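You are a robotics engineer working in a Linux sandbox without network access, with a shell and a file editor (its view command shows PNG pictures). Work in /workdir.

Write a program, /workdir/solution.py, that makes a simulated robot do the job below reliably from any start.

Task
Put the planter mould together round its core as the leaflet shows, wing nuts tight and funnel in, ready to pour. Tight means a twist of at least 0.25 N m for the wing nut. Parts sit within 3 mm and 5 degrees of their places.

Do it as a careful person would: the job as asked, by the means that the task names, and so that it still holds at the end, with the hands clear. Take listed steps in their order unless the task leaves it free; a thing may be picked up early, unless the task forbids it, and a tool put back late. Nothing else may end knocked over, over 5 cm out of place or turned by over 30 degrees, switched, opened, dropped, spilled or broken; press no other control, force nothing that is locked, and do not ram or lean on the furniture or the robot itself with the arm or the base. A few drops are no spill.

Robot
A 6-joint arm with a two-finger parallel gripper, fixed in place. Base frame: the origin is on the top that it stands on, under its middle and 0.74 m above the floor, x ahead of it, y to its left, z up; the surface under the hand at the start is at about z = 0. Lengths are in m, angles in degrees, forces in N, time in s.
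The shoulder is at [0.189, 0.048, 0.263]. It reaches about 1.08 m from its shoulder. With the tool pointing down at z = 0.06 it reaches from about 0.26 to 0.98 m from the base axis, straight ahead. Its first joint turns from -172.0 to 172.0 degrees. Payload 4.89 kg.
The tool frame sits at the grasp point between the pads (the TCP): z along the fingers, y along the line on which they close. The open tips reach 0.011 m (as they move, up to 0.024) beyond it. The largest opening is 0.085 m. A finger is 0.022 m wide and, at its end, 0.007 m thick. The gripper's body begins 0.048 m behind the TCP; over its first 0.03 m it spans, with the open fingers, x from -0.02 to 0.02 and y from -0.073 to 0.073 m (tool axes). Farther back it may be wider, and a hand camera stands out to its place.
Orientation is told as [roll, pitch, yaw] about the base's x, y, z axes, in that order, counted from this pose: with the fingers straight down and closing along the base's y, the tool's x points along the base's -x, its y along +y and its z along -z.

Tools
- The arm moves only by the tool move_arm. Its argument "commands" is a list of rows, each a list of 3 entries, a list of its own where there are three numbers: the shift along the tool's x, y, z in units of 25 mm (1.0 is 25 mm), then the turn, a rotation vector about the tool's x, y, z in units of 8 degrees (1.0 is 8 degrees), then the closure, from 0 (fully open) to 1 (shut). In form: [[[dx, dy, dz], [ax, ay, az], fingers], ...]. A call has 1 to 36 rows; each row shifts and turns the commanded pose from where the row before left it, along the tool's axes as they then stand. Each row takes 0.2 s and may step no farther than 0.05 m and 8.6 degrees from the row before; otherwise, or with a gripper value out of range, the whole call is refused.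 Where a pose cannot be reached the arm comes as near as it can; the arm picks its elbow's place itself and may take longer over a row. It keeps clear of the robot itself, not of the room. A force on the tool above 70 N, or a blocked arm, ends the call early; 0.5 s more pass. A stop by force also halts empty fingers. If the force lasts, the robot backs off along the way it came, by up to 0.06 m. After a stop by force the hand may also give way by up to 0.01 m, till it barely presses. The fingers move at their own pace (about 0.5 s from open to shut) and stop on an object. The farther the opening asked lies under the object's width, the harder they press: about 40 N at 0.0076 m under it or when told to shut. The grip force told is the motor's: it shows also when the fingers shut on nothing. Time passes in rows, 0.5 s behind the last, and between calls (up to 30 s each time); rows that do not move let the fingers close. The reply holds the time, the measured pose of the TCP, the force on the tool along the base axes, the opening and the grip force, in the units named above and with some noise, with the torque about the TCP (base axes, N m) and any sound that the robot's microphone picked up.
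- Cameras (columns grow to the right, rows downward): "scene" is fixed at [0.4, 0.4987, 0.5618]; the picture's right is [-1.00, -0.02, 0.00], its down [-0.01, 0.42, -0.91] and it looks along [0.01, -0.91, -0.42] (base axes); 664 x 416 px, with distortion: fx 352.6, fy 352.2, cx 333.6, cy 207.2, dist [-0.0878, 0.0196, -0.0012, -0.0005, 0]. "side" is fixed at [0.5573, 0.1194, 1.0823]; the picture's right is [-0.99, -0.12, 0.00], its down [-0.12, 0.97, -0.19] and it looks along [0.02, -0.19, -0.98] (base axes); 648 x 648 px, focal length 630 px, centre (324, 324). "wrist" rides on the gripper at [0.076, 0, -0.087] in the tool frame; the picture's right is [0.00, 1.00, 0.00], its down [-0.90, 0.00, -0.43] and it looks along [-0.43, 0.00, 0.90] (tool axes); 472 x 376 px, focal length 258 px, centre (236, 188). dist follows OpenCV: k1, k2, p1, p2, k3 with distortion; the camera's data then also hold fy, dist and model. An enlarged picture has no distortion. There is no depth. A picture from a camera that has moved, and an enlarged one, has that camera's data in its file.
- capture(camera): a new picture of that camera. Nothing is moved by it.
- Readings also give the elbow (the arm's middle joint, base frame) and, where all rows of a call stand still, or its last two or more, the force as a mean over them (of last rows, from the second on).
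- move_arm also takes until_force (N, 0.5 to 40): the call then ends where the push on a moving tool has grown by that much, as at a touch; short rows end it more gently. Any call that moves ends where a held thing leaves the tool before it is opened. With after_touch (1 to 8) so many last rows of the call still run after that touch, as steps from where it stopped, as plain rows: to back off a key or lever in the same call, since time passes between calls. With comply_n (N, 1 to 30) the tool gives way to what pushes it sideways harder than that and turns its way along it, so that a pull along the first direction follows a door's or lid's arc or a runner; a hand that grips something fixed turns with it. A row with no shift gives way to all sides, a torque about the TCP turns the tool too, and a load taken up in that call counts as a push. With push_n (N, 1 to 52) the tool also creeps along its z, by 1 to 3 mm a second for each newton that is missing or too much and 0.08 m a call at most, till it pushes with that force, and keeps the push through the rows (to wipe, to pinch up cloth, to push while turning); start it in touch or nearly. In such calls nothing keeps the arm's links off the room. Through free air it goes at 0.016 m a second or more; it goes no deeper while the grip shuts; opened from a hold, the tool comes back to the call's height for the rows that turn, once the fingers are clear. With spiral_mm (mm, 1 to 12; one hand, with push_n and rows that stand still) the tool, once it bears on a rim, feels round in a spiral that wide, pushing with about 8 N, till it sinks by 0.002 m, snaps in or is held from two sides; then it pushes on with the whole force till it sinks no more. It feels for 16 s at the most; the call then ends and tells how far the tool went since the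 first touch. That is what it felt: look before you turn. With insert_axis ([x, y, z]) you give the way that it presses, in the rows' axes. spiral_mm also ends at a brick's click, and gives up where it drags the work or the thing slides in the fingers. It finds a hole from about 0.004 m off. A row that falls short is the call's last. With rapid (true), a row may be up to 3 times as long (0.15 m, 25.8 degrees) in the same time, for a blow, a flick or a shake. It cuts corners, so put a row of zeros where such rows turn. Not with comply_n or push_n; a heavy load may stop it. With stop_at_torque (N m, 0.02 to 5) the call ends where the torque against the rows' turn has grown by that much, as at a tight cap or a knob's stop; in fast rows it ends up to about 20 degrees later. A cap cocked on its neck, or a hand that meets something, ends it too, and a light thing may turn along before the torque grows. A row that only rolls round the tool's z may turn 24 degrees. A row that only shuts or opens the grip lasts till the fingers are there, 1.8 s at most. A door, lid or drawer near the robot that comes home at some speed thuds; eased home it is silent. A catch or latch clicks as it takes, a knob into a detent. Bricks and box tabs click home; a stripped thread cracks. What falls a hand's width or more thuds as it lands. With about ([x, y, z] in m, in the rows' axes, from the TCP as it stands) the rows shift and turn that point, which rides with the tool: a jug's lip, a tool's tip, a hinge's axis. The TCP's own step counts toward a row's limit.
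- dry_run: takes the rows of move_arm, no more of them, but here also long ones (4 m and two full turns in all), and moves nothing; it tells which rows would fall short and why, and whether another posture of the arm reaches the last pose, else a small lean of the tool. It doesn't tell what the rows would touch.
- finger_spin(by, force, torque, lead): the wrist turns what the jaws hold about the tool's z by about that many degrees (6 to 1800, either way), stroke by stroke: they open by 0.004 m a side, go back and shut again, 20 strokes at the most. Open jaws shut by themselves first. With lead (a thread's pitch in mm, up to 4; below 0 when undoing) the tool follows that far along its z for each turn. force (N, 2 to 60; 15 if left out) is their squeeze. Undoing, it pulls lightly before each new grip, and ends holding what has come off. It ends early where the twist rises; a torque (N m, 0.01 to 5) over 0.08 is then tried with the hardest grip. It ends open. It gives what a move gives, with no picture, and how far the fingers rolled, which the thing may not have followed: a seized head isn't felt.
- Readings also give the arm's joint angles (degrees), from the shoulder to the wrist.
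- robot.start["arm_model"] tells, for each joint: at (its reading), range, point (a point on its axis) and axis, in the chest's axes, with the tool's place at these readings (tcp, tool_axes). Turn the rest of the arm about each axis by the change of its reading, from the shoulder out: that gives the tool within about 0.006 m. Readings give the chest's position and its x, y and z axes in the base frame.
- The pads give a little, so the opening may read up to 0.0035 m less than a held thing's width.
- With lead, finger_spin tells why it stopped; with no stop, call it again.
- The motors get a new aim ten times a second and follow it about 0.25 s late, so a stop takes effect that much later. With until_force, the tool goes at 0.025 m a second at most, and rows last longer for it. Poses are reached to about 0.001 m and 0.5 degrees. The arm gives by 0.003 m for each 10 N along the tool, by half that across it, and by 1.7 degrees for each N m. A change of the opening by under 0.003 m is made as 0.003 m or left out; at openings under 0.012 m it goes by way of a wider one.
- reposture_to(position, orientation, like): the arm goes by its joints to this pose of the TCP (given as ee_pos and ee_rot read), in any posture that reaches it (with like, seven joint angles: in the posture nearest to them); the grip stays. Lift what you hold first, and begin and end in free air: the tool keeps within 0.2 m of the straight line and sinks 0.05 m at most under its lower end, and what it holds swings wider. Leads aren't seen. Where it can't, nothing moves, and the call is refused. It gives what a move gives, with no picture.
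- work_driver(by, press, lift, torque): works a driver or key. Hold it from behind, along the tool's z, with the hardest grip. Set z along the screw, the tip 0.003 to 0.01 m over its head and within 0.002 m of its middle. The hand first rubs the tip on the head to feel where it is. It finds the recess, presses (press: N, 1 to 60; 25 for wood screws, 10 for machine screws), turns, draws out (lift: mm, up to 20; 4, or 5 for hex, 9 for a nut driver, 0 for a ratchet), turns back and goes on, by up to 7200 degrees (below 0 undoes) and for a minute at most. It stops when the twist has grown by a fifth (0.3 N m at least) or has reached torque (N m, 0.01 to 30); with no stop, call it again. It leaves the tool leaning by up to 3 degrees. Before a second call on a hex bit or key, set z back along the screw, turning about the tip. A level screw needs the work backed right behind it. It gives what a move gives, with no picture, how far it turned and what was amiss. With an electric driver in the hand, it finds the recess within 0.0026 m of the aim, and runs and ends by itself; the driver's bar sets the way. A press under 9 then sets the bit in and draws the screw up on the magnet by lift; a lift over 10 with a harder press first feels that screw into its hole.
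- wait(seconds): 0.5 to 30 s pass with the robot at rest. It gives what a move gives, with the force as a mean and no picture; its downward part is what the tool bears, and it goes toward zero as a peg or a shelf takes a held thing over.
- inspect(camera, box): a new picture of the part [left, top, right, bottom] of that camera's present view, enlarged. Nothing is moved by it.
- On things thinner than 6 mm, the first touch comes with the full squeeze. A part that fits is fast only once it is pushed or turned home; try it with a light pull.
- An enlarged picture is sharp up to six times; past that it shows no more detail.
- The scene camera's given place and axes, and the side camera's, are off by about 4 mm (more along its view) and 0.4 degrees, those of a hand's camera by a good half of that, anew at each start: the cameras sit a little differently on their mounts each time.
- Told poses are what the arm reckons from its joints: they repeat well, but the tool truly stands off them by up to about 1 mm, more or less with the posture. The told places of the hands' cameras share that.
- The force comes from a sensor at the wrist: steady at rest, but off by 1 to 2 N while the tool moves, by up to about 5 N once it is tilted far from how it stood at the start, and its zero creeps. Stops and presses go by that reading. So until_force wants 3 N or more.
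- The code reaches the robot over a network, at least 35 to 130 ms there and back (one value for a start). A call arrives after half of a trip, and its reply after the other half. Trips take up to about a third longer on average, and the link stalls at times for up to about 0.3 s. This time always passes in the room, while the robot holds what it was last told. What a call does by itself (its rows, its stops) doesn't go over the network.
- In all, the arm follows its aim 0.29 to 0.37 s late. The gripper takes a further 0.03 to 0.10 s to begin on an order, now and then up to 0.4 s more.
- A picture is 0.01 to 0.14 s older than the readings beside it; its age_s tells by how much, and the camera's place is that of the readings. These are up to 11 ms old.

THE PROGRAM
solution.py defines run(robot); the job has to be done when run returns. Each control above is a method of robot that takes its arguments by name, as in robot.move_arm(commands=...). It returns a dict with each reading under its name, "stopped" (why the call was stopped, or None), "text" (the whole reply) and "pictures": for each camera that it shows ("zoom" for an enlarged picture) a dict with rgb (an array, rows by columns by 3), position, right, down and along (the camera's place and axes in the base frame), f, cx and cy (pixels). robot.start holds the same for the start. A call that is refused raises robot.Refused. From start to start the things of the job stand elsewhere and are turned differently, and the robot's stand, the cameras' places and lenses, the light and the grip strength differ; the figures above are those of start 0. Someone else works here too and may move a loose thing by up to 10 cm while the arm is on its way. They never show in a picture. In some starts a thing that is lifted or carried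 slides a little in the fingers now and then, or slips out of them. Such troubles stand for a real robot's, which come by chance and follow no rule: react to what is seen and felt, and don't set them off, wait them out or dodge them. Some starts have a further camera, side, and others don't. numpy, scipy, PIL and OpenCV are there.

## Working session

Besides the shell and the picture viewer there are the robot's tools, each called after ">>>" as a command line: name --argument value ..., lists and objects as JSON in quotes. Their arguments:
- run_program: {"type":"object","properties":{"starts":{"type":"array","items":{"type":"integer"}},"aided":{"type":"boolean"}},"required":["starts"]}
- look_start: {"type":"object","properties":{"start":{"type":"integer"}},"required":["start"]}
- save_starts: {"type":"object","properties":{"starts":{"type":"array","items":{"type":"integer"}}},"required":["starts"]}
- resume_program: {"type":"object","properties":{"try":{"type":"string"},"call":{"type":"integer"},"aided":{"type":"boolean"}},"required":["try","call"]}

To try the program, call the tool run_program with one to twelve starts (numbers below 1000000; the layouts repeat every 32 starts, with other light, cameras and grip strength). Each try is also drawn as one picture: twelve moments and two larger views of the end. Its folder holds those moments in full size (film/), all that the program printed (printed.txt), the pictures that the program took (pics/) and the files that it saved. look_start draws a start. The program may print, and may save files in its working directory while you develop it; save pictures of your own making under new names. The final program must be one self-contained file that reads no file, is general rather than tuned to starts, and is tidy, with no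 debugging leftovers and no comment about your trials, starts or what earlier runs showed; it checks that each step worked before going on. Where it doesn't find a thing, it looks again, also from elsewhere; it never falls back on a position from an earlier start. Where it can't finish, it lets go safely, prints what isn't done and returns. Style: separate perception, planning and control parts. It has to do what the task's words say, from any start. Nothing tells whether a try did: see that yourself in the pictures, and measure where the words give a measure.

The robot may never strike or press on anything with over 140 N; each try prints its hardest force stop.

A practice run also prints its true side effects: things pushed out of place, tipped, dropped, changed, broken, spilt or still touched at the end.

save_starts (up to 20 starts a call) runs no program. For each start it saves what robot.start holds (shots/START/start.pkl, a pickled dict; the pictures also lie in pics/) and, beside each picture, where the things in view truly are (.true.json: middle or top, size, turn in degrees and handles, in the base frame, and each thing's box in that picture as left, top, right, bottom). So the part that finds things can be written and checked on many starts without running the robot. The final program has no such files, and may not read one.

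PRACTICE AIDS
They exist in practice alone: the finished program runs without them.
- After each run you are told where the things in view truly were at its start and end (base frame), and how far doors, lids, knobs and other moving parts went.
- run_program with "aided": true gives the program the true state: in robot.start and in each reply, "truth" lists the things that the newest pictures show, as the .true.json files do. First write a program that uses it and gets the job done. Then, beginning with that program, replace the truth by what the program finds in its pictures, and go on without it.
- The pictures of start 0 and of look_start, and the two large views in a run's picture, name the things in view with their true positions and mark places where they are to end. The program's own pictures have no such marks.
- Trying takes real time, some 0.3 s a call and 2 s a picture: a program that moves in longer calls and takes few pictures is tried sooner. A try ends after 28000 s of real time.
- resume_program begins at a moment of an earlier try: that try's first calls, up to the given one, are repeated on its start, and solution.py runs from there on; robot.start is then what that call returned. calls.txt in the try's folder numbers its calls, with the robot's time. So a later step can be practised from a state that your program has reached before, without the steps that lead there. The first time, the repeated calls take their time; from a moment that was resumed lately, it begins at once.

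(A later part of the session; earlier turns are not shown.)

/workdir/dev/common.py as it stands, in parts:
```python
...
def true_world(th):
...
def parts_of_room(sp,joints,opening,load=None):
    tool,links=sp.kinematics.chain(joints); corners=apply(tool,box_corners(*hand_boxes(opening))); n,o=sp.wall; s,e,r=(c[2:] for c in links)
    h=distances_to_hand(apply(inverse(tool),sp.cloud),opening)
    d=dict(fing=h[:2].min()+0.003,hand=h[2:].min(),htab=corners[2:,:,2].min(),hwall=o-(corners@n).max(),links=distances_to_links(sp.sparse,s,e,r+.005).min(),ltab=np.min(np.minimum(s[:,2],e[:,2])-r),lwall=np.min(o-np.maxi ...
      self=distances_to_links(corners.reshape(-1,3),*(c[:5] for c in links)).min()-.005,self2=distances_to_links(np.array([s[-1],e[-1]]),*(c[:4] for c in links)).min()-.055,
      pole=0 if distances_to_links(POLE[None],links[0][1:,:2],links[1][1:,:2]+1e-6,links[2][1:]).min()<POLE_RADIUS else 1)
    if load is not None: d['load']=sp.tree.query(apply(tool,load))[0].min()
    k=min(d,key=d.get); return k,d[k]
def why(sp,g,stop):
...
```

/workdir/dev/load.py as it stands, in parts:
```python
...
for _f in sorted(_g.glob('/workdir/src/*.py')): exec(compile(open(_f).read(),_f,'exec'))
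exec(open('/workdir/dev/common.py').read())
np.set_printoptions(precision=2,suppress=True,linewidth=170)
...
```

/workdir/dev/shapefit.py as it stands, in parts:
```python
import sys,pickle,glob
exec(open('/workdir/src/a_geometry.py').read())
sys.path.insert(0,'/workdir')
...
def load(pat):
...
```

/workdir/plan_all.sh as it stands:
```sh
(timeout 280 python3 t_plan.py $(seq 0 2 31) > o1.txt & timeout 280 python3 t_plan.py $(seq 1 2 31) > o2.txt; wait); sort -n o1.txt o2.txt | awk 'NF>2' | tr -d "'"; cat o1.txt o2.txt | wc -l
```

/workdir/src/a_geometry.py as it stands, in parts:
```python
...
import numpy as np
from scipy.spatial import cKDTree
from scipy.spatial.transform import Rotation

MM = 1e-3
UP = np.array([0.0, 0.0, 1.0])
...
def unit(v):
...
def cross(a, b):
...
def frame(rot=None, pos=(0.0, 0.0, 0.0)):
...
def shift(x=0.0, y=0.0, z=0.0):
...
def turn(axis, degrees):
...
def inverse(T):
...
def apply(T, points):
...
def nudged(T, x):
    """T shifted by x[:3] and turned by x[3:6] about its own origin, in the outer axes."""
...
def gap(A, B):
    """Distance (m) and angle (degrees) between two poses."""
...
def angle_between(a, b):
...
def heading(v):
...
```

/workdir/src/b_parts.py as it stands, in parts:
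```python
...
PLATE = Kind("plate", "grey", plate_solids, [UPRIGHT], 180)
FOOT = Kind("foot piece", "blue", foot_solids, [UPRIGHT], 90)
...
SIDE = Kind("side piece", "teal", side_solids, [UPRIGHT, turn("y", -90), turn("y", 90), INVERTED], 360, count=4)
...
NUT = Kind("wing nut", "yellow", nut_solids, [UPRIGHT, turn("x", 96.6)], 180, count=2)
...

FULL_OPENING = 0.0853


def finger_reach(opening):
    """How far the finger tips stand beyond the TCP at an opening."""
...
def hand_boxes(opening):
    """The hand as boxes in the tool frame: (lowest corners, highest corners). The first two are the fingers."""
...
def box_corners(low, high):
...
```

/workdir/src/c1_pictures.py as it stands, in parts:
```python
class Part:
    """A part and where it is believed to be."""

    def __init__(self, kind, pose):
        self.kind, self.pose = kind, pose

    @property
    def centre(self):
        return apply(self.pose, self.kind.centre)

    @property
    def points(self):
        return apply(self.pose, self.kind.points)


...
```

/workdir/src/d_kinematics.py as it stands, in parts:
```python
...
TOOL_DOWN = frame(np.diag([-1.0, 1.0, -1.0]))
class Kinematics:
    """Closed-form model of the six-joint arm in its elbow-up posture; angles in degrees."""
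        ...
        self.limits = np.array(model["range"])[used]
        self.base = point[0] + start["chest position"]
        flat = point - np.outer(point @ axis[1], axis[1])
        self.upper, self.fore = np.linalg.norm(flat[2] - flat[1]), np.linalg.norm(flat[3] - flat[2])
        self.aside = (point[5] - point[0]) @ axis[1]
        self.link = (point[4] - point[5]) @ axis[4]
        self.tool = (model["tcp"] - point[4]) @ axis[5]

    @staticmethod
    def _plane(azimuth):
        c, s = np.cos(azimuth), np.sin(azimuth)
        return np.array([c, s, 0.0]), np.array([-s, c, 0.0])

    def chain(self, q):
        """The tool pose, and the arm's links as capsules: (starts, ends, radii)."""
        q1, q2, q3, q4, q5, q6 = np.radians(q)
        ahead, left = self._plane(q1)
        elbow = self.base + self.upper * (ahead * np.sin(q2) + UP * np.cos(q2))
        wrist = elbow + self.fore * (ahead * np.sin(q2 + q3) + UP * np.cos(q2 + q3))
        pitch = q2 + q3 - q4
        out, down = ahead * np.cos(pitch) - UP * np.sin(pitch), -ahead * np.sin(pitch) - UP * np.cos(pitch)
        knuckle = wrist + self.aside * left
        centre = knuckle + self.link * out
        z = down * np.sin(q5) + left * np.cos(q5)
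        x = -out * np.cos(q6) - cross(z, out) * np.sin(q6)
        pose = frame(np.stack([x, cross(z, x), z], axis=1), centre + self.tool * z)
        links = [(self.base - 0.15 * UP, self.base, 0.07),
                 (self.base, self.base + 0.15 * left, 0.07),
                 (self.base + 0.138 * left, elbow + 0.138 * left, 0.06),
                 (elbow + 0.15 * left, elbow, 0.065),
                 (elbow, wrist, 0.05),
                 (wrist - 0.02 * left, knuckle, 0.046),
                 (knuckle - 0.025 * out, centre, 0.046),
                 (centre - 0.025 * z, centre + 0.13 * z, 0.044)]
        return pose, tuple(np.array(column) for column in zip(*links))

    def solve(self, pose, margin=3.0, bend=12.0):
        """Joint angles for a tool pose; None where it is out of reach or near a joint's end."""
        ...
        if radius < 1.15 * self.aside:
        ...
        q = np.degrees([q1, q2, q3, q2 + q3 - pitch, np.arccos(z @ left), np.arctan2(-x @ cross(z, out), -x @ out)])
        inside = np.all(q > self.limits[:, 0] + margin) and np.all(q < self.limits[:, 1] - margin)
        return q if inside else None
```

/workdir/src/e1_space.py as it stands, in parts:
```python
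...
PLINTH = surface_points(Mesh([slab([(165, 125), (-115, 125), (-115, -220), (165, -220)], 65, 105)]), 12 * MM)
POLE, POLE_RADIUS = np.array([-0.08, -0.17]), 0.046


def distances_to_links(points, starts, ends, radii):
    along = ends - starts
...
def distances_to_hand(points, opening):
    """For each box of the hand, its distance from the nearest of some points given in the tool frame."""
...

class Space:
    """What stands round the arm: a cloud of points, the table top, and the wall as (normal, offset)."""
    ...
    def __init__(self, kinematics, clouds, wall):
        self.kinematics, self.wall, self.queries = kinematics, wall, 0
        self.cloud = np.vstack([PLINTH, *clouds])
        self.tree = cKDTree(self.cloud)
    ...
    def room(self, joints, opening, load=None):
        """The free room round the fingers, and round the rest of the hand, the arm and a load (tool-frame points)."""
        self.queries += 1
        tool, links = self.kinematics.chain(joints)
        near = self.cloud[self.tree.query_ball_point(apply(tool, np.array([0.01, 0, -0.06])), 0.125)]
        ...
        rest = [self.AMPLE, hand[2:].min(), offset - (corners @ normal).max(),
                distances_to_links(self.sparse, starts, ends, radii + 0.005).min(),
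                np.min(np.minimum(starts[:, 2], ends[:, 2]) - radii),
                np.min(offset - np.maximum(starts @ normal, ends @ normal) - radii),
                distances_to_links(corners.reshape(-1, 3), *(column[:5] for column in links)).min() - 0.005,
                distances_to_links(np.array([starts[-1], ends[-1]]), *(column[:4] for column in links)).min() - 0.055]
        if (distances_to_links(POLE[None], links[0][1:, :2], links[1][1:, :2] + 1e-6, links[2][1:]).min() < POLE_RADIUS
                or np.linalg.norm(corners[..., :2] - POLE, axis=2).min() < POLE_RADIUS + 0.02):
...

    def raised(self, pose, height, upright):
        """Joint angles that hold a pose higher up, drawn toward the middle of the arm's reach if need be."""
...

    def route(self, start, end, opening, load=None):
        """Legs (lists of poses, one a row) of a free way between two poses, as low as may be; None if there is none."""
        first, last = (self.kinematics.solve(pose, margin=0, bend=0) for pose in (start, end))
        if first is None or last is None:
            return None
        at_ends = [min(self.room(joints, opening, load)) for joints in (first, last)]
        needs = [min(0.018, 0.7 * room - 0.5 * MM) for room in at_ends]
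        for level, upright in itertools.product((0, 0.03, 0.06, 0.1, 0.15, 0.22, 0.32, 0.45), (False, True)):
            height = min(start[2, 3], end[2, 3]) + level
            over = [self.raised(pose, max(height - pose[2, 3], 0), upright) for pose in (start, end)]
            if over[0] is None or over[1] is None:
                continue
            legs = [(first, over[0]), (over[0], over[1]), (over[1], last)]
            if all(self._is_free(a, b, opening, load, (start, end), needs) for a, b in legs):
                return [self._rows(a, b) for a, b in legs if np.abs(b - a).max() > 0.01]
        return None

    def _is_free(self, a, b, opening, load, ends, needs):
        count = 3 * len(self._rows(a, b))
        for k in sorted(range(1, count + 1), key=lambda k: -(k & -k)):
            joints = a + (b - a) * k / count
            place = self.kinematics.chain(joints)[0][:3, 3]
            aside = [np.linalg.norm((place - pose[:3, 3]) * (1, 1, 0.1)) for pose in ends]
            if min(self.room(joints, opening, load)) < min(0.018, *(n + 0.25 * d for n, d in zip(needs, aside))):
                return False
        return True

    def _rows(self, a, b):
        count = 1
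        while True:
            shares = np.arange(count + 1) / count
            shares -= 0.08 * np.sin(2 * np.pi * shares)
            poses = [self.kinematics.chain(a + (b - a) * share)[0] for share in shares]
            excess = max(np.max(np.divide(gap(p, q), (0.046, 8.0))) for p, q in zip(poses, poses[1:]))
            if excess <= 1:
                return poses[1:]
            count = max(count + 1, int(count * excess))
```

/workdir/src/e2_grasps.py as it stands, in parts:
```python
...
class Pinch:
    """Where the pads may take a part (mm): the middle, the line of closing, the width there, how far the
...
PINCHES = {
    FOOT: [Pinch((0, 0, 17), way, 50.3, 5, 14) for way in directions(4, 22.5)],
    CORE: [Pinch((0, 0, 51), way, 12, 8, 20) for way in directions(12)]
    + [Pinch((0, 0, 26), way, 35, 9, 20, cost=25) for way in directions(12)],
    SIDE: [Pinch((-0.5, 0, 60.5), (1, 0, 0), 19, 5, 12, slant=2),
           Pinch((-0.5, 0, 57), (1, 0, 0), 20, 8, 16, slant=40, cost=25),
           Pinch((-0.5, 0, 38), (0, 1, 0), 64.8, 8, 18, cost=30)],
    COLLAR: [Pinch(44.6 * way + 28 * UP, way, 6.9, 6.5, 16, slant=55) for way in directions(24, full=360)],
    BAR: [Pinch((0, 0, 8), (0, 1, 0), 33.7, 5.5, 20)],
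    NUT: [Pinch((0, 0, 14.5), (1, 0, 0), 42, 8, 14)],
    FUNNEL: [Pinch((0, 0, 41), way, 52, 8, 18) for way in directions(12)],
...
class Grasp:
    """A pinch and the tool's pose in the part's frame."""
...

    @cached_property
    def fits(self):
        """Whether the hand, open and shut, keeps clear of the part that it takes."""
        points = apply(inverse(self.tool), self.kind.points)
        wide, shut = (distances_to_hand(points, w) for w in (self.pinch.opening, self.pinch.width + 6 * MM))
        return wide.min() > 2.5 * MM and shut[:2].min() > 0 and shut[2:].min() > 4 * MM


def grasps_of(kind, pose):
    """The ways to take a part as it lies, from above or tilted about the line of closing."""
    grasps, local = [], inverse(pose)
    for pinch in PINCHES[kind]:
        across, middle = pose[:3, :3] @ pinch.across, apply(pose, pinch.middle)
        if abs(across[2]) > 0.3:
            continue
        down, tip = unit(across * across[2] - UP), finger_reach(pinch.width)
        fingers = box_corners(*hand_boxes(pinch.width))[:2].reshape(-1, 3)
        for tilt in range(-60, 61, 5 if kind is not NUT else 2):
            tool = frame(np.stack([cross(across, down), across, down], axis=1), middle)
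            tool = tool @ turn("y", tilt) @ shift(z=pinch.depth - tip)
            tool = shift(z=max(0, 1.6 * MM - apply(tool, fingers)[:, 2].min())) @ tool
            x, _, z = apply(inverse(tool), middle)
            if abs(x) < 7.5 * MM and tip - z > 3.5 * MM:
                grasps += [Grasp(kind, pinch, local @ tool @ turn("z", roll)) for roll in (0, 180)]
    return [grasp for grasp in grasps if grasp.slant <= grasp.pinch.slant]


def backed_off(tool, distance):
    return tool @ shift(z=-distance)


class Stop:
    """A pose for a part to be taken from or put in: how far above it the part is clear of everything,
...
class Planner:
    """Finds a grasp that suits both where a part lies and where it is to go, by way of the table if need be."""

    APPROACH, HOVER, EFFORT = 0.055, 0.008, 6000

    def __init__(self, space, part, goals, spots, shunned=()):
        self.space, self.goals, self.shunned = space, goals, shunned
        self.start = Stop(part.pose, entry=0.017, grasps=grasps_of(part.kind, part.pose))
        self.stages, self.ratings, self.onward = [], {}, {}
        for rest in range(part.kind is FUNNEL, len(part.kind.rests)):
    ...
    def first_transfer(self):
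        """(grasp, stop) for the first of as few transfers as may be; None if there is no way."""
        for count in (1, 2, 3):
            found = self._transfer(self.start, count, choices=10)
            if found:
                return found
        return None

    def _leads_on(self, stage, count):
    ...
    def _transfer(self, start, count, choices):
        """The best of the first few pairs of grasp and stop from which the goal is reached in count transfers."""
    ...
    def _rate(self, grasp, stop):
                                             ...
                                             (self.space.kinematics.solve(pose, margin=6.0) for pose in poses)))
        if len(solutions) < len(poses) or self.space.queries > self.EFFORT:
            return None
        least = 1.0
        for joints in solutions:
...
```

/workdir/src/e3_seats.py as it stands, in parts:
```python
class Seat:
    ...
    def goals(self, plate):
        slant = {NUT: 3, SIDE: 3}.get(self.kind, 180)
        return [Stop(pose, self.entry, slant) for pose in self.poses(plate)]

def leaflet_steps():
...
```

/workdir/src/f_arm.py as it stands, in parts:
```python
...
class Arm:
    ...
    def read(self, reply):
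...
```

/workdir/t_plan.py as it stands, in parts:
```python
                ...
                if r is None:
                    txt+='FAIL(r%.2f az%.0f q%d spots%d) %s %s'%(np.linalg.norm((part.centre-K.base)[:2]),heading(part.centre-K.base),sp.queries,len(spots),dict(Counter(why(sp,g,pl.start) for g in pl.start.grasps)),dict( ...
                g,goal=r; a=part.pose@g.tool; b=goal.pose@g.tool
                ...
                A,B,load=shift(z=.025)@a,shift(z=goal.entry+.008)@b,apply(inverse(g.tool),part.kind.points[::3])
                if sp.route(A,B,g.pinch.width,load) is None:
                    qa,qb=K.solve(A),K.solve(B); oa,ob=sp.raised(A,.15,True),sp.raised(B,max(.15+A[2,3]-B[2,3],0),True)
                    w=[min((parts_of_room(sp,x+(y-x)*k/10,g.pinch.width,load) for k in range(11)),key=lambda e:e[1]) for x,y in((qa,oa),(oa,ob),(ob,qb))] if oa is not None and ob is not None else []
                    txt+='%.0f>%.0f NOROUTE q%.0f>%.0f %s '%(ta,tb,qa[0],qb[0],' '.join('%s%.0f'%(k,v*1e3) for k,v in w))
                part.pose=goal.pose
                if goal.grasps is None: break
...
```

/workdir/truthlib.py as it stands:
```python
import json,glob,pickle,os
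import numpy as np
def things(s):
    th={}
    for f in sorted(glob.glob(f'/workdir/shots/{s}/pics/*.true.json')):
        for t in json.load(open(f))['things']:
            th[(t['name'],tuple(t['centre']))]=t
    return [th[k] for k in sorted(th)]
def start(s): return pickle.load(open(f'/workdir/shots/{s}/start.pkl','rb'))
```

```bash
cd /workdir; cat > t.py <<'E'
exec(open('dev/load.py').read())
K=Kinematics(start(0)); D=pickle.load(open(sorted(glob.glob('runs/*/dry.pkl'))[-1],'rb'))
for r,z,tilt,side,q,a in D:
    if a is None or (a>0 and z!=0.14) or (z==0.28): continue
    q=np.r_[a,q[1:]]; tool,links=K.chain(q)
    d=distances_to_links(POLE[None],links[0][1:,:2],links[1][1:,:2]+1e-6,0*links[2][1:])[0]
    if tilt==side==0 or int(r*20+.5)%3==0: print('%.2f'%r,z,tilt,side,q[:3].round(1),(d[:7]*1e3).round().astype(int))
E
python3 t.py
```

```text
0.30 0.03 0 0 [-109.8   19.7  156.6] [220 222  99  84  67 208 217]
0.30 0.14 0 0 [-112.2  -11.9  151.1] [220 293 305  78  62 199 208]
0.30 0.14 0 0 [ 82.8 -11.9 151.1] [186 101  99 154 355 330 455]
0.30 0.03 40 0 [-109.8   28.2  128.3] [220 213  75  74 160 246 236]
0.30 0.03 0 45 [-96.   24.4 146.1] [220 260 122 122 116 258 286]
0.35 0.03 0 0 [-106.5   21.6  148.6] [220 229  98  86  69 220 251]
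0.35 0.14 0 0 [-107.    -3.   144.2] [220 302 241  84  67 218 249]
0.35 0.14 0 0 [107.5  -3.  144.2] [125 108 104 209 347 322 446]
0.40 0.03 0 0 [-109.2   24.3  140.6] [220 217  83  76  90 215 270]
0.40 0.14 0 0 [-108.     4.1  136.9] [220 280 192  81  94 220 275]
0.40 0.14 0 0 [122.8   4.1 136.9] [ 90  98 115 232 352 328 451]
0.45 0.03 0 0 [-109.    27.4  132.6] [220 215  78  77 136 233 307]
0.45 0.14 0 0 [-115.    10.3  129.4] [220 237 148  55 121 210 287]
0.45 0.14 0 0 [124.8  10.3 129.4] [ 86  95 150 252 397 373 496]
0.45 0.03 40 0 [-116.5   40.   102.2] [220 188  77  77 300 334 337]
0.45 0.03 0 45 [-112.5   33.4  125.2] [220 202  68  68 172 245 320]
0.45 0.03 0 -45 [-117.2   39.6  126.8] [220 185  73  73 150 218 256]
0.50 0.03 0 0 [-111.    30.8  124.5] [220 208  70  70 180 252 340]
0.50 0.14 0 0 [-112.5   16.   121.6] [220 223 114  64 177 246 336]
0.50 0.14 0 0 [126.2  16.  121.6] [ 84  93 183 274 443 419 542]
0.55 0.03 0 0 [-113.5   34.5  116.1] [220 199  67  67 225 277 376]
0.55 0.14 0 0 [-108.8   21.5  113.4] [220 222  93  78 235 293 390]
0.55 0.14 0 0 [125.8  21.5 113.4] [ 85  94 221 300 496 471 595]
0.60 0.03 0 0 [-115.5   38.4  107.3] [220 191  73  73 273 309 416]
0.60 0.14 0 0 [-110.2   26.8  104.8] [220 211  74  73 282 326 430]
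0.60 0.14 0 0 [125.5  26.8 104.8] [ 85  94 257 327 548 523 647]
0.60 0.03 0 45 [-121.    44.3  101.2] [220 171  85  85 301 324 424]
0.60 0.03 0 -45 [-128.    47.9  102.4] [220 144  95  95 289 299 386]
0.65 0.03 0 0 [-119.    42.7   98.1] [220 178  82  82 320 342 454]
0.65 0.14 0 0 [-112.5   32.2   95.7] [220 202  66  66 328 360 469]
0.65 0.14 0 0 [125.2  32.2  95.7] [ 85  95 291 355 599 574 699]
0.70 0.03 0 0 [-125.    47.3   88.2] [220 155  94  94 367 374 491]
0.70 0.14 0 0 [-114.8   37.8   85.8] [220 194  73  73 376 397 511]
0.70 0.14 0 0 [124.8  37.8  85.8] [ 86  95 326 384 652 627 751]
0.75 0.14 0 0 [-119.2   43.7   74.9] [220 177  86  86 421 432 549]
0.75 0.14 0 0 [124.5  43.7  74.9] [ 87  96 360 413 703 678 803]
0.80 0.14 0 0 [124.   50.4  62.4] [ 88  96 395 444 755 730 855]
0.85 0.14 0 0 [123.8  58.3  47.2] [ 88  97 429 475 807 782 906]
0.90 0.14 0 0 [123.2  69.8  24.2] [ 89  98 468 510 859 834 958]
```

```bash
cd /workdir; python3 - <<'E'
p='src/d_kinematics.py'; s=open(p).read()
s=s.replace('''    def chain(self, q):''','''    @staticmethod
    def swing(shoulder):
        """How far the first joint may turn either way before the arm meets the pole behind it."""
        return (np.interp(shoulder, [21, 27, 33, 38, 43, 50, 55], [-106, -108.5, -112, -114.5, -118, -127, -148]),
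                np.interp(shoulder, [-30, -14, -12, -3, 4], [60, 74, 81, 105, 121]))

    def chain(self, q):''')
s=s.replace('''        inside = np.all(q > self.limits[:, 0] + margin) and np.all(q < self.limits[:, 1] - margin)
        return q if inside else None''','''        inside = np.all(q > self.limits[:, 0] + margin) and np.all(q < self.limits[:, 1] - margin)
        return q if inside else None''')
open(p,'w').write(s)
p='src/e1_space.py'; s=open(p).read()
s=s.replace("POLE, POLE_RADIUS = np.array([-0.08, -0.17]), 0.046","POLE, POLE_RADIUS = np.array([-0.08, -0.17]), 0.065")
a=s.index("        if (distances_to_links(POLE"); b=s.index("        if load is not None:\n            points")
s=s[:a]+'''        low, high = self.kinematics.swing(joints[1])
        outer = np.vstack([corners.reshape(-1, 3), ends[-3:]])
        if not low <= joints[0] <= high or np.linalg.norm(outer[:, :2] - POLE, axis=1).min() < POLE_RADIUS:
            rest.append(0.0)
'''+s[b:]
a=s.index("    def raised("); b=s.index("    def _rows")
s=s[:a]+'''    def route(self, start, end, opening, load=None):
        """Legs (lists of poses, one a row) of a free way between two poses, as low as may be; None if there is none."""
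        first, last = (self.kinematics.solve(pose, margin=0, bend=0) for pose in (start, end))
        if first is None or last is None:
            return None
        ends = [(pose[:3, 3], min(self.room(joints, opening, load))) for pose, joints in ((start, first), (end, last))]

        def is_free(joints, margin):
            place = self.kinematics.chain(joints)[0][:3, 3]
            near_ends = [0.7 * room - 0.5 * MM + 0.25 * np.linalg.norm((place - at) * (1, 1, 0.1)) for at, room in ends]
            return min(self.room(joints, opening, load)) >= min(margin, *near_ends)

        def leg_is_free(a, b, margin):
            count = 3 * len(self._rows(a, b))
            coarse_first = sorted(range(1, count + 1), key=lambda k: -(k & -k))
            return all(is_free(a + (b - a) * k / count, margin) for k in coarse_first)

        levels = (0, 0.03, 0.06, 0.1, 0.15, 0.22, 0.32, 0.45)
        for margin, level, upright in itertools.product((0.018, 0.008, 0.003), levels, (False, True)):
            height = min(start[2, 3], end[2, 3]) + level
            over = [next((joints for joints in self._raised(pose, height, upright) if is_free(joints, margin)), None)
                    for pose in (start, end)]
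            if over[0] is not None and over[1] is not None:
                legs = [(a, b) for a, b in ((first, over[0]), over, (over[1], last)) if np.abs(b - a).max() > 0.01]
                if all(leg_is_free(a, b, margin) for a, b in legs):
                    return [self._rows(a, b) for a, b in legs]
        return None

    def _raised(self, pose, height, upright):
        """Joint angles that hold a pose at least so high, drawn ever more toward the middle of the arm's reach."""
        if upright:
            pose = nudged(pose, np.r_[0, 0, 0, unit(cross(UP, pose[:3, 2])) * np.radians(angle_between(pose[:3, 2], -UP))])
        out = (pose[:3, 3] - self.kinematics.base) * (1, 1, 0)
        for share in (0, 0.1, 0.2, 0.4, 0.7, 1):
            step = share * (unit(out) * 0.5 - out) + max(height - pose[2, 3], 0) * UP
            joints = self.kinematics.solve(shift(*step) @ pose, margin=1.0, bend=8.0)
            if joints is not None:
                yield np.r_[np.clip(joints[0], *self.kinematics.swing(joints[1])), joints[1:]]

'''+s[b:]
open(p,'w').write(s)
p='src/e2_grasps.py'; s=open(p).read()
s=s.replace("""           Pinch((-0.5, 0, 38), (0, 1, 0), 64.8, 8, 18, cost=30)],""","""           Pinch((-0.5, 0, 38), (0, 1, 0), 64.8, 8, 18, cost=30)]
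    + [Pinch((-2.7, 15 * side, 57), (0.924, 0.383 * side, 0), 16.6, 8, 16, slant=55, cost=25) for side in (1, -1)],""")
s=s.replace("BAR: [Pinch((0, 0, 8), (0, 1, 0), 33.7, 5.5, 20)],","BAR: [Pinch((x, 0, 8), (0, 1, 0), 33.7, 5.5, 20, cost=abs(x) / 2) for x in (0, 25, -25, 50, -50)],")
s=s.replace("NUT: [Pinch((0, 0, 14.5), (1, 0, 0), 42, 8, 14)],","NUT: [Pinch((0, 0, 14.5), (1, 0, 0), 42, 8, 14), Pinch((0, 0, 10.5), (0, 0, 1), 21, 6, 16, cost=40)],")
open(p,'w').write(s)
p='src/e3_seats.py'; s=open(p).read()
s=s.replace("        slant = {NUT: 3, SIDE: 3}.get(self.kind, 180)\n        return [Stop(pose, self.entry, slant)","        return [Stop(pose, self.entry, 3 if self.kind is NUT else 180)")
open(p,'w').write(s)
p='dev/common.py'; s=open(p).read()
s=s.replace("pole=0 if distances_to_links(POLE[None],links[0][1:,:2],links[1][1:,:2]+1e-6,links[2][1:]).min()<POLE_RADIUS else 1)","pole=float(sp.kinematics.swing(joints[1])[0]<=joints[0]<=sp.kinematics.swing(joints[1])[1]))")
open(p,'w').write(s)
p='t_plan.py'; s=open(p).read()
a=s.index("                    qa,qb=K.solve(A)"); b=s.index("                part.pose=goal.pose")
s=s[:a]+"                    qa,qb=K.solve(A),K.solve(B); txt+='%.0f>%.0f NOROUTE q%s>%s '%(ta,tb,qa.round(),qb.round())\n"+s[b:]
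open(p,'w').write(s)
E
bash plan_all.sh
```

```text
4 12s core:30>30 NOROUTE q[-68.  13. 151. 148. 116. -57.]>[-94.  37.  91.  99.  86.   7.] 
6 11s wing:60>37 NOROUTE q[-129.   55.  120.  207.   36.  127.]>[-96.  51.  83. 117. 123. 119.] 
11 13s wing:FAIL(r0.19 az-2 q5 spots3) {table: 8, self0: 4, ik0: 51, links0: 1} {ok: 66, ik0: 6}
12 11s core:50>50 NOROUTE q[-45.  21. 150. 136. 128. 139.]>[-78.  41. 111. 155. 140.  85.] 
17 11s side:FAIL(r0.24 az-57 q142 spots3) {ik0: 114, fits: 28, table: 2, hand0: 26, fing0: 4} {ok: 2, hand0: 76, fing0: 68, ik0: 25, links0: 3}
22 9s side:FAIL(r0.22 az-51 q98 spots3) {ik0: 133, fits: 20, table: 2, hand0: 11, links0: 6, self0: 1, fing0: 1} {ok: 2, hand0: 74, fing0: 68, links0: 5, ik0: 25}
30 14s wing:FAIL(r0.84 az-57 q48 spots3) {table: 8, links0: 20, hand0: 32, ik0: 4} {ok: 66, ik0: 6}
32
```

```bash
cd /workdir; python3 mont.py 4 0.6 $(for s in 11 17 22 30; do ls shots/$s/pics/*side.png; done); python3 -c "
from truthlib import *
import numpy as np
for s in (11,17,22,30):
  for t in things(s):
    r=np.hypot(t['centre'][0]-.06,t['centre'][1])
    if r<0.26 or (s==30 and t['name'] in('wing nut','leaflet','plaster planter','funnel rest')): print(s,t['name'],t['centre'],t['yaw'],round(r,2))
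"
```

```text
11 wing nut [0.252, -0.007, 0.008] -17.0 0.19
17 side piece [0.19, -0.197, 0.033] -160.0 0.24
22 side piece [0.197, -0.17, 0.033] 58.0 0.22
30 leaflet [0.543, -0.451, 0.133] -90.0 0.66
30 wing nut [0.223, -0.732, 0.008] 39.0 0.75
30 wing nut [0.514, -0.709, 0.008] 41.0 0.84
```

View /workdir/v.png

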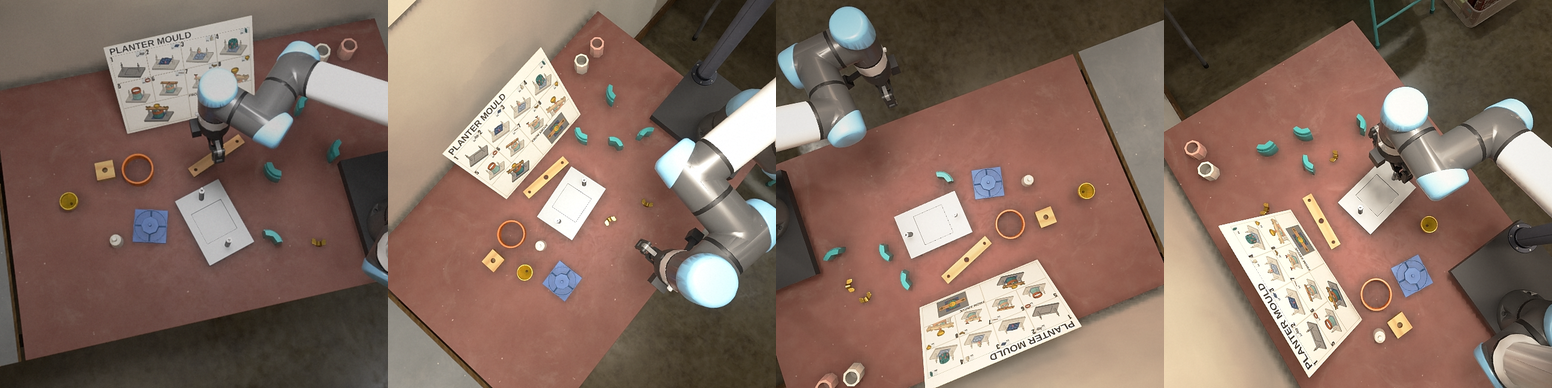

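```bash
cd /workdir; python3 - <<'E'
p='src/e2_grasps.py'; s=open(p).read()
s=s.replace("NUT: [Pinch((0, 0, 14.5), (1, 0, 0), 42, 8, 14), Pinch((0, 0, 10.5), (0, 0, 1), 21, 6, 16, cost=40)],",
"""NUT: [Pinch((0, 0, 14.5), (1, 0, 0), 42, 8, 14), Pinch((0, 0, 10.5), (0, 0, 1), 21, 6, 18, cost=40)]
    + [Pinch((0, 0, 12), turn("y", angle)[:3, 0], 42, 6, 14, cost=80) for angle in (-60, -30, 30, 60)],""")
s=s.replace("""        if abs(across[2]) > 0.3:
            continue
""","""        if abs(across[2]) > 0.3:
            continue
""")
open(p,'w').write(s)
E
cat > t.py <<'E'
exec(open('dev/load.py').read())
for s in (17,22):
  K=Kinematics(start(s)); parts,clouds,wall=true_world(things(s))
  part=min((p for p in parts if p.kind is SIDE),key=lambda p:np.linalg.norm(p.centre[:2]-K.base[:2]))
  sp=Space(K,clouds+[p.points for p in parts if p is not part],wall); st=Stop(part.pose,0.017)
  G=grasps_of(SIDE,part.pose)
  for i,pin in enumerate(PINCHES[SIDE]):
    o=[]
    for g in [g for g in G if g.pinch is pin][::2]:
        T=part.pose@g.tool; w=why(sp,g,st)
        if w=='hand0': h=distances_to_hand(apply(inverse(T),sp.cloud),pin.opening); w='h%d:%.0f'%(h[2:].argmin()+2,h[2:].min()*1e3)
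        if T[0,2]<0: o.append('%.0f:%s'%(g.slant,w))
    print(s,i,' '.join(o))
E
python3 t.py; python3 t_plan.py 11 30
```

```text
17 0 
17 1 35:fits 30:fits 25:fits 20:fits 15:fits 10:ik0 5:ik0
17 2 60:table 55:ik0 50:ik0 45:ik0 40:ik0 35:ik0 30:ik0 25:ik0 20:ik0 15:ik0 10:ik0 5:ik0
17 3 55:fits 50:fits 45:fits 40:fits 35:fits 30:fits 25:fits 20:fits 15:fits 10:ik0 5:ik0
17 4 55:h12:2 50:h12:2 45:h4:2 40:h4:0 35:h4:0 30:h4:0 25:h4:0 20:h4:0 15:h4:0 10:ik0 5:ik0
22 0 
22 1 5:ik0 10:ik0 15:ik0 20:ik0 25:ik0 30:fits 35:fits
22 2 60:table 55:ik0 50:ik0 45:ik0 40:ik0 35:ik0 30:ik0 25:ik0 20:ik0 15:ik0 10:ik0 5:ik0
22 3 5:ik0 10:ik0 15:ik0 20:ik0 25:ik0 30:ik0 35:ik0 40:ik0 45:ik0 50:ik0 55:self0
22 4 5:ik0 10:ik0 15:ik0 20:fits 25:fits 30:fits 35:fits 40:fits 45:fits 50:fits 55:fits
11 14s wing:FAIL(r0.19 az-2 q5 spots3) {'table': 8, 'self0': 4, 'ik0': 91, 'links0': 1} {'ok': 66, 'ik0': 6}
30 18s wing:FAIL(r0.84 az-57 q88 spots3) {'table': 8, 'links0': 30, 'hand0': 62, 'ik0': 4} {'ok': 66, 'ik0': 6}
```

```bash
cd /workdir; python3 - <<'E'
p='src/e2_grasps.py'; s=open(p).read()
a=s.index("def grasps_of"); b=s.index("def backed_off")
s=s[:a]+'''def grasps_of(kind, pose):
    """The ways to take a part as it lies: from above or tilted about the line of closing, which is level.

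    Close to the table, a tilted hand takes the part with the lower corners of its pads.
    """
    grasps, local = [], inverse(pose)
    for pinch in PINCHES[kind]:
        across, middle = pose[:3, :3] @ pinch.across, apply(pose, pinch.middle)
        if abs(across[2]) > 0.15:
            continue
        above, height = frame(pos=middle) @ turn("z", heading(across) - 90) @ TOOL_DOWN, middle[2] - 1.6 * MM
        for tilt in range(-60, 61, 2 if kind is NUT else 5):
            c, s = np.cos(np.radians(tilt)), abs(np.sin(np.radians(tilt))) + 1e-9
            depth = min(pinch.depth, max((height - PAD_HALF * s) / c, 0.9 * height / (s + c)))
            inside = min(PAD_HALF, (height - depth * c + 1e-9) / s)
            tool = above @ turn("y", tilt) @ shift(np.sign(tilt) * (PAD_HALF - inside), 0, depth - finger_reach(pinch.width))
            if min(depth, inside) > 3.3 * MM:
                grasps += [Grasp(kind, pinch, local @ tool @ turn("z", roll)) for roll in (0, 180)]
    return [grasp for grasp in grasps if grasp.slant <= grasp.pinch.slant]


'''+s[b:]
s=s.replace("self.pinch.width + 6 * MM))\n        return wide.min() > 2.5 * MM and shut[:2].min() > 0 and shut[2:].min() > 4 * MM","self.pinch.width))\n        return wide.min() > 2.5 * MM and shut[2:].min() > 4 * MM")
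s=s.replace("20, 8, 16, slant=40","20, 8, 20, slant=40").replace("16.6, 8, 16, slant=55","16.6, 8, 22, slant=55")
open(p,'w').write(s)
p='src/b_parts.py'; s=open(p).read()
s=s.replace("FULL_OPENING = 0.0853\n","FULL_OPENING, PAD_HALF = 0.0853, 0.011\n")
open(p,'w').write(s)
E
python3 - <<'E'
exec(open('/workdir/dev/load.py').read())
for g in grasps_of(NUT,NUT.rests[1])[:122:12]:
    T=NUT.rests[1]@g.tool; print(round(g.slant),apply(T,box_corners(*hand_boxes(g.pinch.width)))[:2,:,2].min().round(4),apply(inverse(g.tool),g.pinch.middle)*1e3)
E
bash plan_all.sh
```

```text
157 0.0016 [ 6.14  0.   18.37]
145 0.0016 [ 6.16  0.   18.51]
133 0.0016 [ 5.89  0.   18.46]
121 0.0016 [ 5.18  0.   18.23]
109 0.0016 [ 3.22  0.   17.74]
97 0.0016 [ 0.    0.   16.23]
85 0.0016 [-3.22  0.   17.74]
73 0.0016 [-5.18  0.   18.23]
61 0.0016 [-5.89  0.   18.46]
49 0.0016 [-6.16  0.   18.51]
37 0.0016 [-6.14  0.   18.37]
4 17s core:30>30 NOROUTE q[-68.  13. 151. 148. 116. -57.]>[-94.  37.  91.  99.  86.   7.] 
6 15s wing:60>37 NOROUTE q[-129.   55.  120.  207.   36.  127.]>[-96.  51.  83. 117. 123. 119.] 
12 15s core:50>50 NOROUTE q[-45.  21. 150. 136. 128. 139.]>[-78.  41. 111. 155. 140.  85.] 
32
```

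```bash
cd /workdir; python3 - <<'E'
p='src/a_geometry.py'; s=open(p).read()
s=s.replace("from scipy.spatial import cKDTree\n","from scipy.sparse.csgraph import dijkstra\nfrom scipy.spatial import cKDTree\n")
open(p,'w').write(s)
p='src/e1_space.py'; s=open(p).read()
a=s.index("    def route(")
s=s[:a]+'''
class Router:
    """Finds a short free way for the hand, and what it carries, through poses above the way's two ends."""

    LEVELS, CRUISE = (0.0, 0.03, 0.06, 0.09, 0.13, 0.18, 0.25, 0.35), 0.08

    def __init__(self, space, opening, load=None):
        self.space, self.kinematics, self.opening, self.load = space, space.kinematics, opening, load
        self.outline = np.vstack([*box_corners(*hand_boxes(opening)), *([] if load is None else [load])])

    def route(self, start, end):
        """The way's legs, each a list of poses, one a row; None if there is no way."""
        nodes = [self.kinematics.solve(pose, margin=0, bend=0) for pose in (start, end)]
        if nodes[0] is None or nodes[1] is None:
            return None
        self.ends = [(pose[:3, 3], self._room(joints)) for pose, joints in zip((start, end), nodes)]
        nodes = np.array(nodes + [joints for pose in (start, end) for joints in self._above(pose)])
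        poses = np.array([self.kinematics.chain(joints)[0] for joints in nodes])
        steps = poses[:, None, :3, 3] - poses[:, :3, 3]
        lengths = np.linalg.norm(steps, axis=2) / 0.046 + np.linalg.norm(nodes[:, None] - nodes, axis=2) / 25 + 4
        high = np.array([apply(pose, self.outline)[:, 2].min() >= self.CRUISE for pose in poses])
        steep = np.linalg.norm(steps[..., :2], axis=2) < 0.03 + np.abs(steps[..., 2])
        lengths *= steep | (high & high[:, None])
        for margin in (0.018, 0.008, 0.003):
            way = self._shortest(nodes, lengths.copy(), margin)
            if way:
                return [self._rows(nodes[a], nodes[b]) for a, b in way]
        return None

    def _above(self, pose):
        """Joint angles for the pose raised, set upright, and drawn toward the middle of the arm's reach."""
        upright = nudged(pose, np.r_[0, 0, 0, unit(cross(UP, pose[:3, 2])) * np.radians(angle_between(pose[:3, 2], -UP))])
        out = (pose[:3, 3] - self.kinematics.base) * (1, 1, 0)
        for level, share, turned in itertools.product(self.LEVELS, (0, 0.15, 0.4, 1), (pose, upright)):
            joints = self.kinematics.solve(shift(*(share * (unit(out) * 0.5 - out) + level * UP)) @ turned, 1.0, 8.0)
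            if joints is not None and (turned is pose or gap(pose, upright)[1] > 3):
                yield np.r_[np.clip(joints[0], *self.kinematics.swing(joints[1])), joints[1:]]

    def _shortest(self, nodes, lengths, margin):
        """Takes the shortest way and checks it, striking out what is blocked, till one is free."""
        free = set()
        for _ in range(150):
            before, way = dijkstra(lengths, indices=1, return_predecessors=True)[1], [0]
            while before[way[-1]] >= 0:
                way.append(before[way[-1]])
            if way[-1] != 1:
                return None
            for a, b in [(a, a) for a in way[1:-1]] + list(zip(way, way[1:])):
                if (a, b) not in free and not self._leg_is_free(nodes[a], nodes[b], margin):
                    b = slice(None) if a == b else b
                    lengths[a, b] = lengths[b, a] = 0
                    break
                free.add((a, b))
            else:
                return list(zip(way, way[1:]))
        return None

    def _room(self, joints):
        return min(self.space.room(joints, self.opening, self.load))

    def _leg_is_free(self, a, b, margin):
        count = 3 * len(self._rows(a, b)) if np.any(a != b) else 1
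        for k in sorted(range(1, count + 1), key=lambda k: -(k & -k)):
            joints = a + (b - a) * k / count
            place = self.kinematics.chain(joints)[0][:3, 3]
            near_ends = [0.7 * room - 0.5 * MM + 0.25 * np.linalg.norm((place - at) * (1, 1, 0.1)) for at, room in self.ends]
            if self._room(joints) < min(margin, *near_ends):
                return False
        return True

'''+s[s.index("    def _rows"):]
open(p,'w').write(s)
p='t_plan.py'; s=open(p).read()
s=s.replace("if sp.route(A,B,g.pinch.width,load) is None:","t1=time.time(); R=Router(sp,g.pinch.width,load).route(A,B)\n                if time.time()-t1>3 or R and len(R)>3: txt+='slow%.0f/%d '%(time.time()-t1,len(R or []))\n                if R is None:")
open(p,'w').write(s)
E
bash plan_all.sh
```

```text
6 20s wing:slow3/0 60>37 NOROUTE q[-129.   55.  120.  207.   36.  127.]>[-96.  51.  83. 117. 123. 119.] 
12 19s core:50>50 NOROUTE q[-45.  21. 150. 136. 128. 139.]>[-78.  41. 111. 155. 140.  85.] 
21 13s foot:slow4/0 5>5 NOROUTE q[-30.   8. 157. 161.  93. -38.]>[-38.  26. 123. 144.  87.  31.] 
32
```

```bash
cd /workdir; cat > t.py <<'E'
exec(open('dev/load.py').read())
s=21
K=Kinematics(start(s)); parts,clouds,wall=true_world(things(s)); plate=[p for p in parts if p.kind is PLATE][0]
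part=[p for p in parts if p.kind is FOOT][0]; seat=leaflet_steps()[0][0]
sp=Space(K,clouds+[p.points for p in parts if p is not part],wall)
g,goal=Planner(sp,part,seat.goals(plate),[]).first_transfer()
A,B,load=shift(z=.025)@part.pose@g.tool,shift(z=goal.entry+.008)@goal.pose@g.tool,apply(inverse(g.tool),part.kind.points[::3])
R=Router(sp,g.pinch.width,load); f=R._leg_is_free; L=[]
def spy(a,b,m):
    r=f(a,b,m)
    if not r:
        w=min((parts_of_room(sp,a+(b-a)*k/12,g.pinch.width,load)+(k,) for k in range(13)),key=lambda e:e[1]); L.append((m,K.chain(a)[0][2,3].round(2),K.chain(b)[0][2,3].round(2),w[0],round(w[1]*1e3),w[2]))
    return r
R._leg_is_free=spy; print(R.route(A,B) is None,R.ends,len(L))
for l in L[::25]: print(*l)
E
python3 t.py
```

```text
True [(array([ 0.33, -0.02,  0.06]), np.float64(0.02500000000000003)), (array([ 0.52, -0.18,  0.06]), np.float64(0.008123991008411319))] 450
0.018 0.24 0.06 load 0 8
0.018 0.15 0.12 load 0 7
0.018 0.12 0.15 load 0 8
0.018 0.15 0.15 load 1 6
0.018 0.15 0.15 load 0 4
0.018 0.15 0.15 load 1 8
0.008 0.24 0.06 load 0 8
0.008 0.15 0.12 load 0 7
0.008 0.12 0.15 load 0 8
0.008 0.15 0.15 load 1 6
0.008 0.15 0.15 load 0 4
0.008 0.15 0.15 load 1 8
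0.003 0.24 0.06 load 0 8
0.003 0.15 0.12 load 0 7
0.003 0.12 0.15 load 0 8
0.003 0.15 0.15 load 1 6
0.003 0.15 0.15 load 0 4
0.003 0.15 0.15 load 1 8
```

```bash
cd /workdir; python3 - <<'E'
p='src/e1_space.py'; s=open(p).read()
s=s.replace('''                    b = slice(None) if a == b else b
                    lengths[a, b] = lengths[b, a] = 0
                    break''','''                    lengths[[a, b]] *= 1.0 + 0.2 * (np.array([[a], [b]]) > 1) if a != b else 0
                    lengths[a, b] = lengths[b, a] = 0
                    lengths[:, [a, b]] = lengths[[a, b]].T
                    break''').replace("striking out what is blocked, till one is free.","striking out what is blocked and shunning its like, till one is free.")
open(p,'w').write(s)
p='src/e2_grasps.py'; s=open(p).read()
s=s.replace('''            found = self._transfer(self.start, count, choices=10)
            if found:
                return found
        return None
''','''            for _ in range(4):
                found = self._transfer(self.start, count, choices=10)
                if found is None:
                    break
                grasp, stop = found
                lifted, hovering = (shift(z=s.entry + self.HOVER) @ s.pose @ grasp.tool for s in (self.start, stop))
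                if Router(self.space, grasp.pinch.width, grasp.load).route(lifted, hovering):
                    return found
                self.shunned.append(self.start.pose @ grasp.tool)
        return None
''').replace("self.space, self.goals, self.shunned = space, goals, shunned","self.space, self.goals, self.shunned = space, goals, list(shunned)")
s=s.replace('''    @cached_property
    def fits(self):''','''    @property
    def load(self):
        return apply(inverse(self.tool), self.kind.points[::3])

    @cached_property
    def fits(self):''')
s=s.replace("        if len(solutions) < len(poses) or self.space.queries > self.EFFORT:\n            return None\n","        if len(solutions) < len(poses) or self.effort > self.EFFORT:\n            return None\n        self.effort += 1\n")
s=s.replace("self.stages, self.ratings, self.onward = [], {}, {}","self.stages, self.ratings, self.onward, self.effort = [], {}, {}, 0").replace("0.055, 0.008, 6000","0.055, 0.008, 3000")
open(p,'w').write(s)
p='src/e1_space.py'; s=open(p).read()
s=s.replace("self.kinematics, self.wall, self.queries = kinematics, wall, 0\n","self.kinematics, self.wall = kinematics, wall\n").replace("        self.queries += 1\n","")
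open(p,'w').write(s)
E
sed -i 's/sp.queries/pl.effort/' t_plan.py; bash plan_all.sh
```

```text
6 48s wing:slow5/2 
14
```

```bash
cd /workdir; cat o1.txt o2.txt | tr '\n' ';'; uptime; timeout -s INT 40 python3 -m cProfile -s tottime t_plan.py 0 | head -25
```

```text
0 29s ;2 27s ;4 46s ;6 48s wing:slow5/2 ;8 20s ;10 31s ;1 31s ;3 22s ;5 30s ;7 30s ;9 27s ;11 39s ;13 32s ;15 47s ; 12:37:42 up  1:40,  0 users,  load average: 1.98, 1.72, 1.31
0 31s 
         11504040 function calls (11487778 primitive calls) in 31.863 seconds

   Ordered by: internal time

   ncalls  tottime  percall  cumtime  percall filename:lineno(function)
   327104    8.505    0.000    8.505    0.000 {method 'reduce' of 'numpy.ufunc' objects}
    31905    6.432    0.000   15.240    0.000 e1_space.py:11(distances_to_links)
    10635    3.563    0.000   21.527    0.002 e1_space.py:38(room)
    44678    2.049    0.000    3.086    0.000 d_kinematics.py:37(chain)
   334/39    1.301    0.004   10.216    0.262 e2_grasps.py:122(_transfer)
   103855    0.838    0.000    4.834    0.000 _linalg.py:2623(norm)
      459    0.557    0.001    0.557    0.001 {method 'argsort' of 'numpy.ndarray' objects}
    11577    0.509    0.000    0.886    0.000 e1_space.py:18(distances_to_hand)
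    10938    0.415    0.000    0.551    0.000 d_kinematics.py:60(solve)
   405459    0.411    0.000    0.411    0.000 {built-in method numpy.array}
  1015755    0.374    0.000    0.519    0.000 {built-in method builtins.min}
    56555    0.335    0.000    0.335    0.000 a_geometry.py:55(apply)
       97    0.288    0.003    0.919    0.009 e2_grasps.py:56(grasps_of)
    93018    0.269    0.000    0.269    0.000 _methods.py:98(_clip)
       27    0.252    0.009    0.411    0.015 <string>:29(true_spots)
   140020    0.244    0.000    0.334    0.000 _twodim_base_impl.py:176(eye)
    53128    0.240    0.000    0.345    0.000 a_geometry.py:38(turn)
    23333    0.222    0.000    0.275    0.000 b_parts.py:140(box_corners)
    44894    0.200    0.000    0.234    0.000 shape_base.py:380(stack)
```

```bash
cd /workdir; python3 - <<'E'
p='src/e1_space.py'; s=open(p).read()
a=s.index("def distances_to_links"); b=s.index("class Space")
s=s[:a]+'''def distance_to_links(points, starts, ends, radii):
    """The least distance between some points and some capsules."""
    along = ends - starts
    lengths = np.sum(along * along, axis=1, keepdims=True)
    ahead = along @ points.T - np.sum(along * starts, axis=1, keepdims=True)
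    share = np.clip(ahead / lengths, 0, 1)
    squares = np.einsum("ij,ij->i", points, points) - 2 * starts @ points.T + share * (share * lengths - 2 * ahead)
    return np.min(np.sqrt(np.maximum(squares.min(axis=1) + np.sum(starts * starts, axis=1), 0)) - radii)


def distances_to_hand(points, opening):
    """For each box of the hand, its distance from the nearest of some points given in the tool frame."""
    low, high = hand_boxes(opening)[..., None]
    outside = np.maximum(np.abs(np.ascontiguousarray(points.T) - (low + high) / 2) - (high - low) / 2, 0)
    return np.sqrt(np.min(np.einsum("ijk,ijk->ik", outside, outside), axis=1, initial=1.0))


'''+s[b:]
s=s.replace("distances_to_links(self.sparse, starts, ends, radii + 0.005).min()","distance_to_links(self.sparse, starts, ends, radii + 0.005)")
s=s.replace("distances_to_links(corners.reshape(-1, 3), *(column[:5] for column in links)).min()","distance_to_links(corners.reshape(-1, 3), *(column[:5] for column in links))")
s=s.replace("distances_to_links(np.array([starts[-1], ends[-1]]), *(column[:4] for column in links)).min()","distance_to_links(np.array([starts[-1], ends[-1]]), *(column[:4] for column in links))")
s=s.replace("        count = 3 * len(self._rows(a, b)) if np.any(a != b) else 1\n","        count = 1 + int(np.abs(b - a) @ (0.8, 0.8, 0.6, 0.4, 0.3, 0.12))\n")
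open(p,'w').write(s)
p='dev/common.py'; s=open(p).read()
s=s.replace("distances_to_links","distance_to_links")
open(p,'w').write(s)
E
bash plan_all.sh;  cat o1.txt o2.txt | tr '\n' ';'
```

```text
17 89s side:FAIL(r0.24 az-57 q121 spots3) {ik0: 114, ok: 28, table: 2, hand0: 26, fing0: 4} {ok: 2, hand0: 76, fing0: 68, ik0: 25, links0: 3}|wing:slow3/2 
16
0 16s ;2 15s ;4 61s ;6 26s ;8 13s ;10 24s ;1 21s ;3 22s ;5 19s ;7 17s ;9 15s ;11 21s ;13 17s ;15 27s ;17 89s side:FAIL(r0.24 az-57 q121 spots3) {'ik0': 114, 'ok': 28, 'table': 2, 'hand0': 26, 'fing0': 4} {'ok': 2, 'hand0': 76, 'fing0': 68, 'ik0': 25, 'links0': 3}|wing:slow3/2 ;19 23s ;
```

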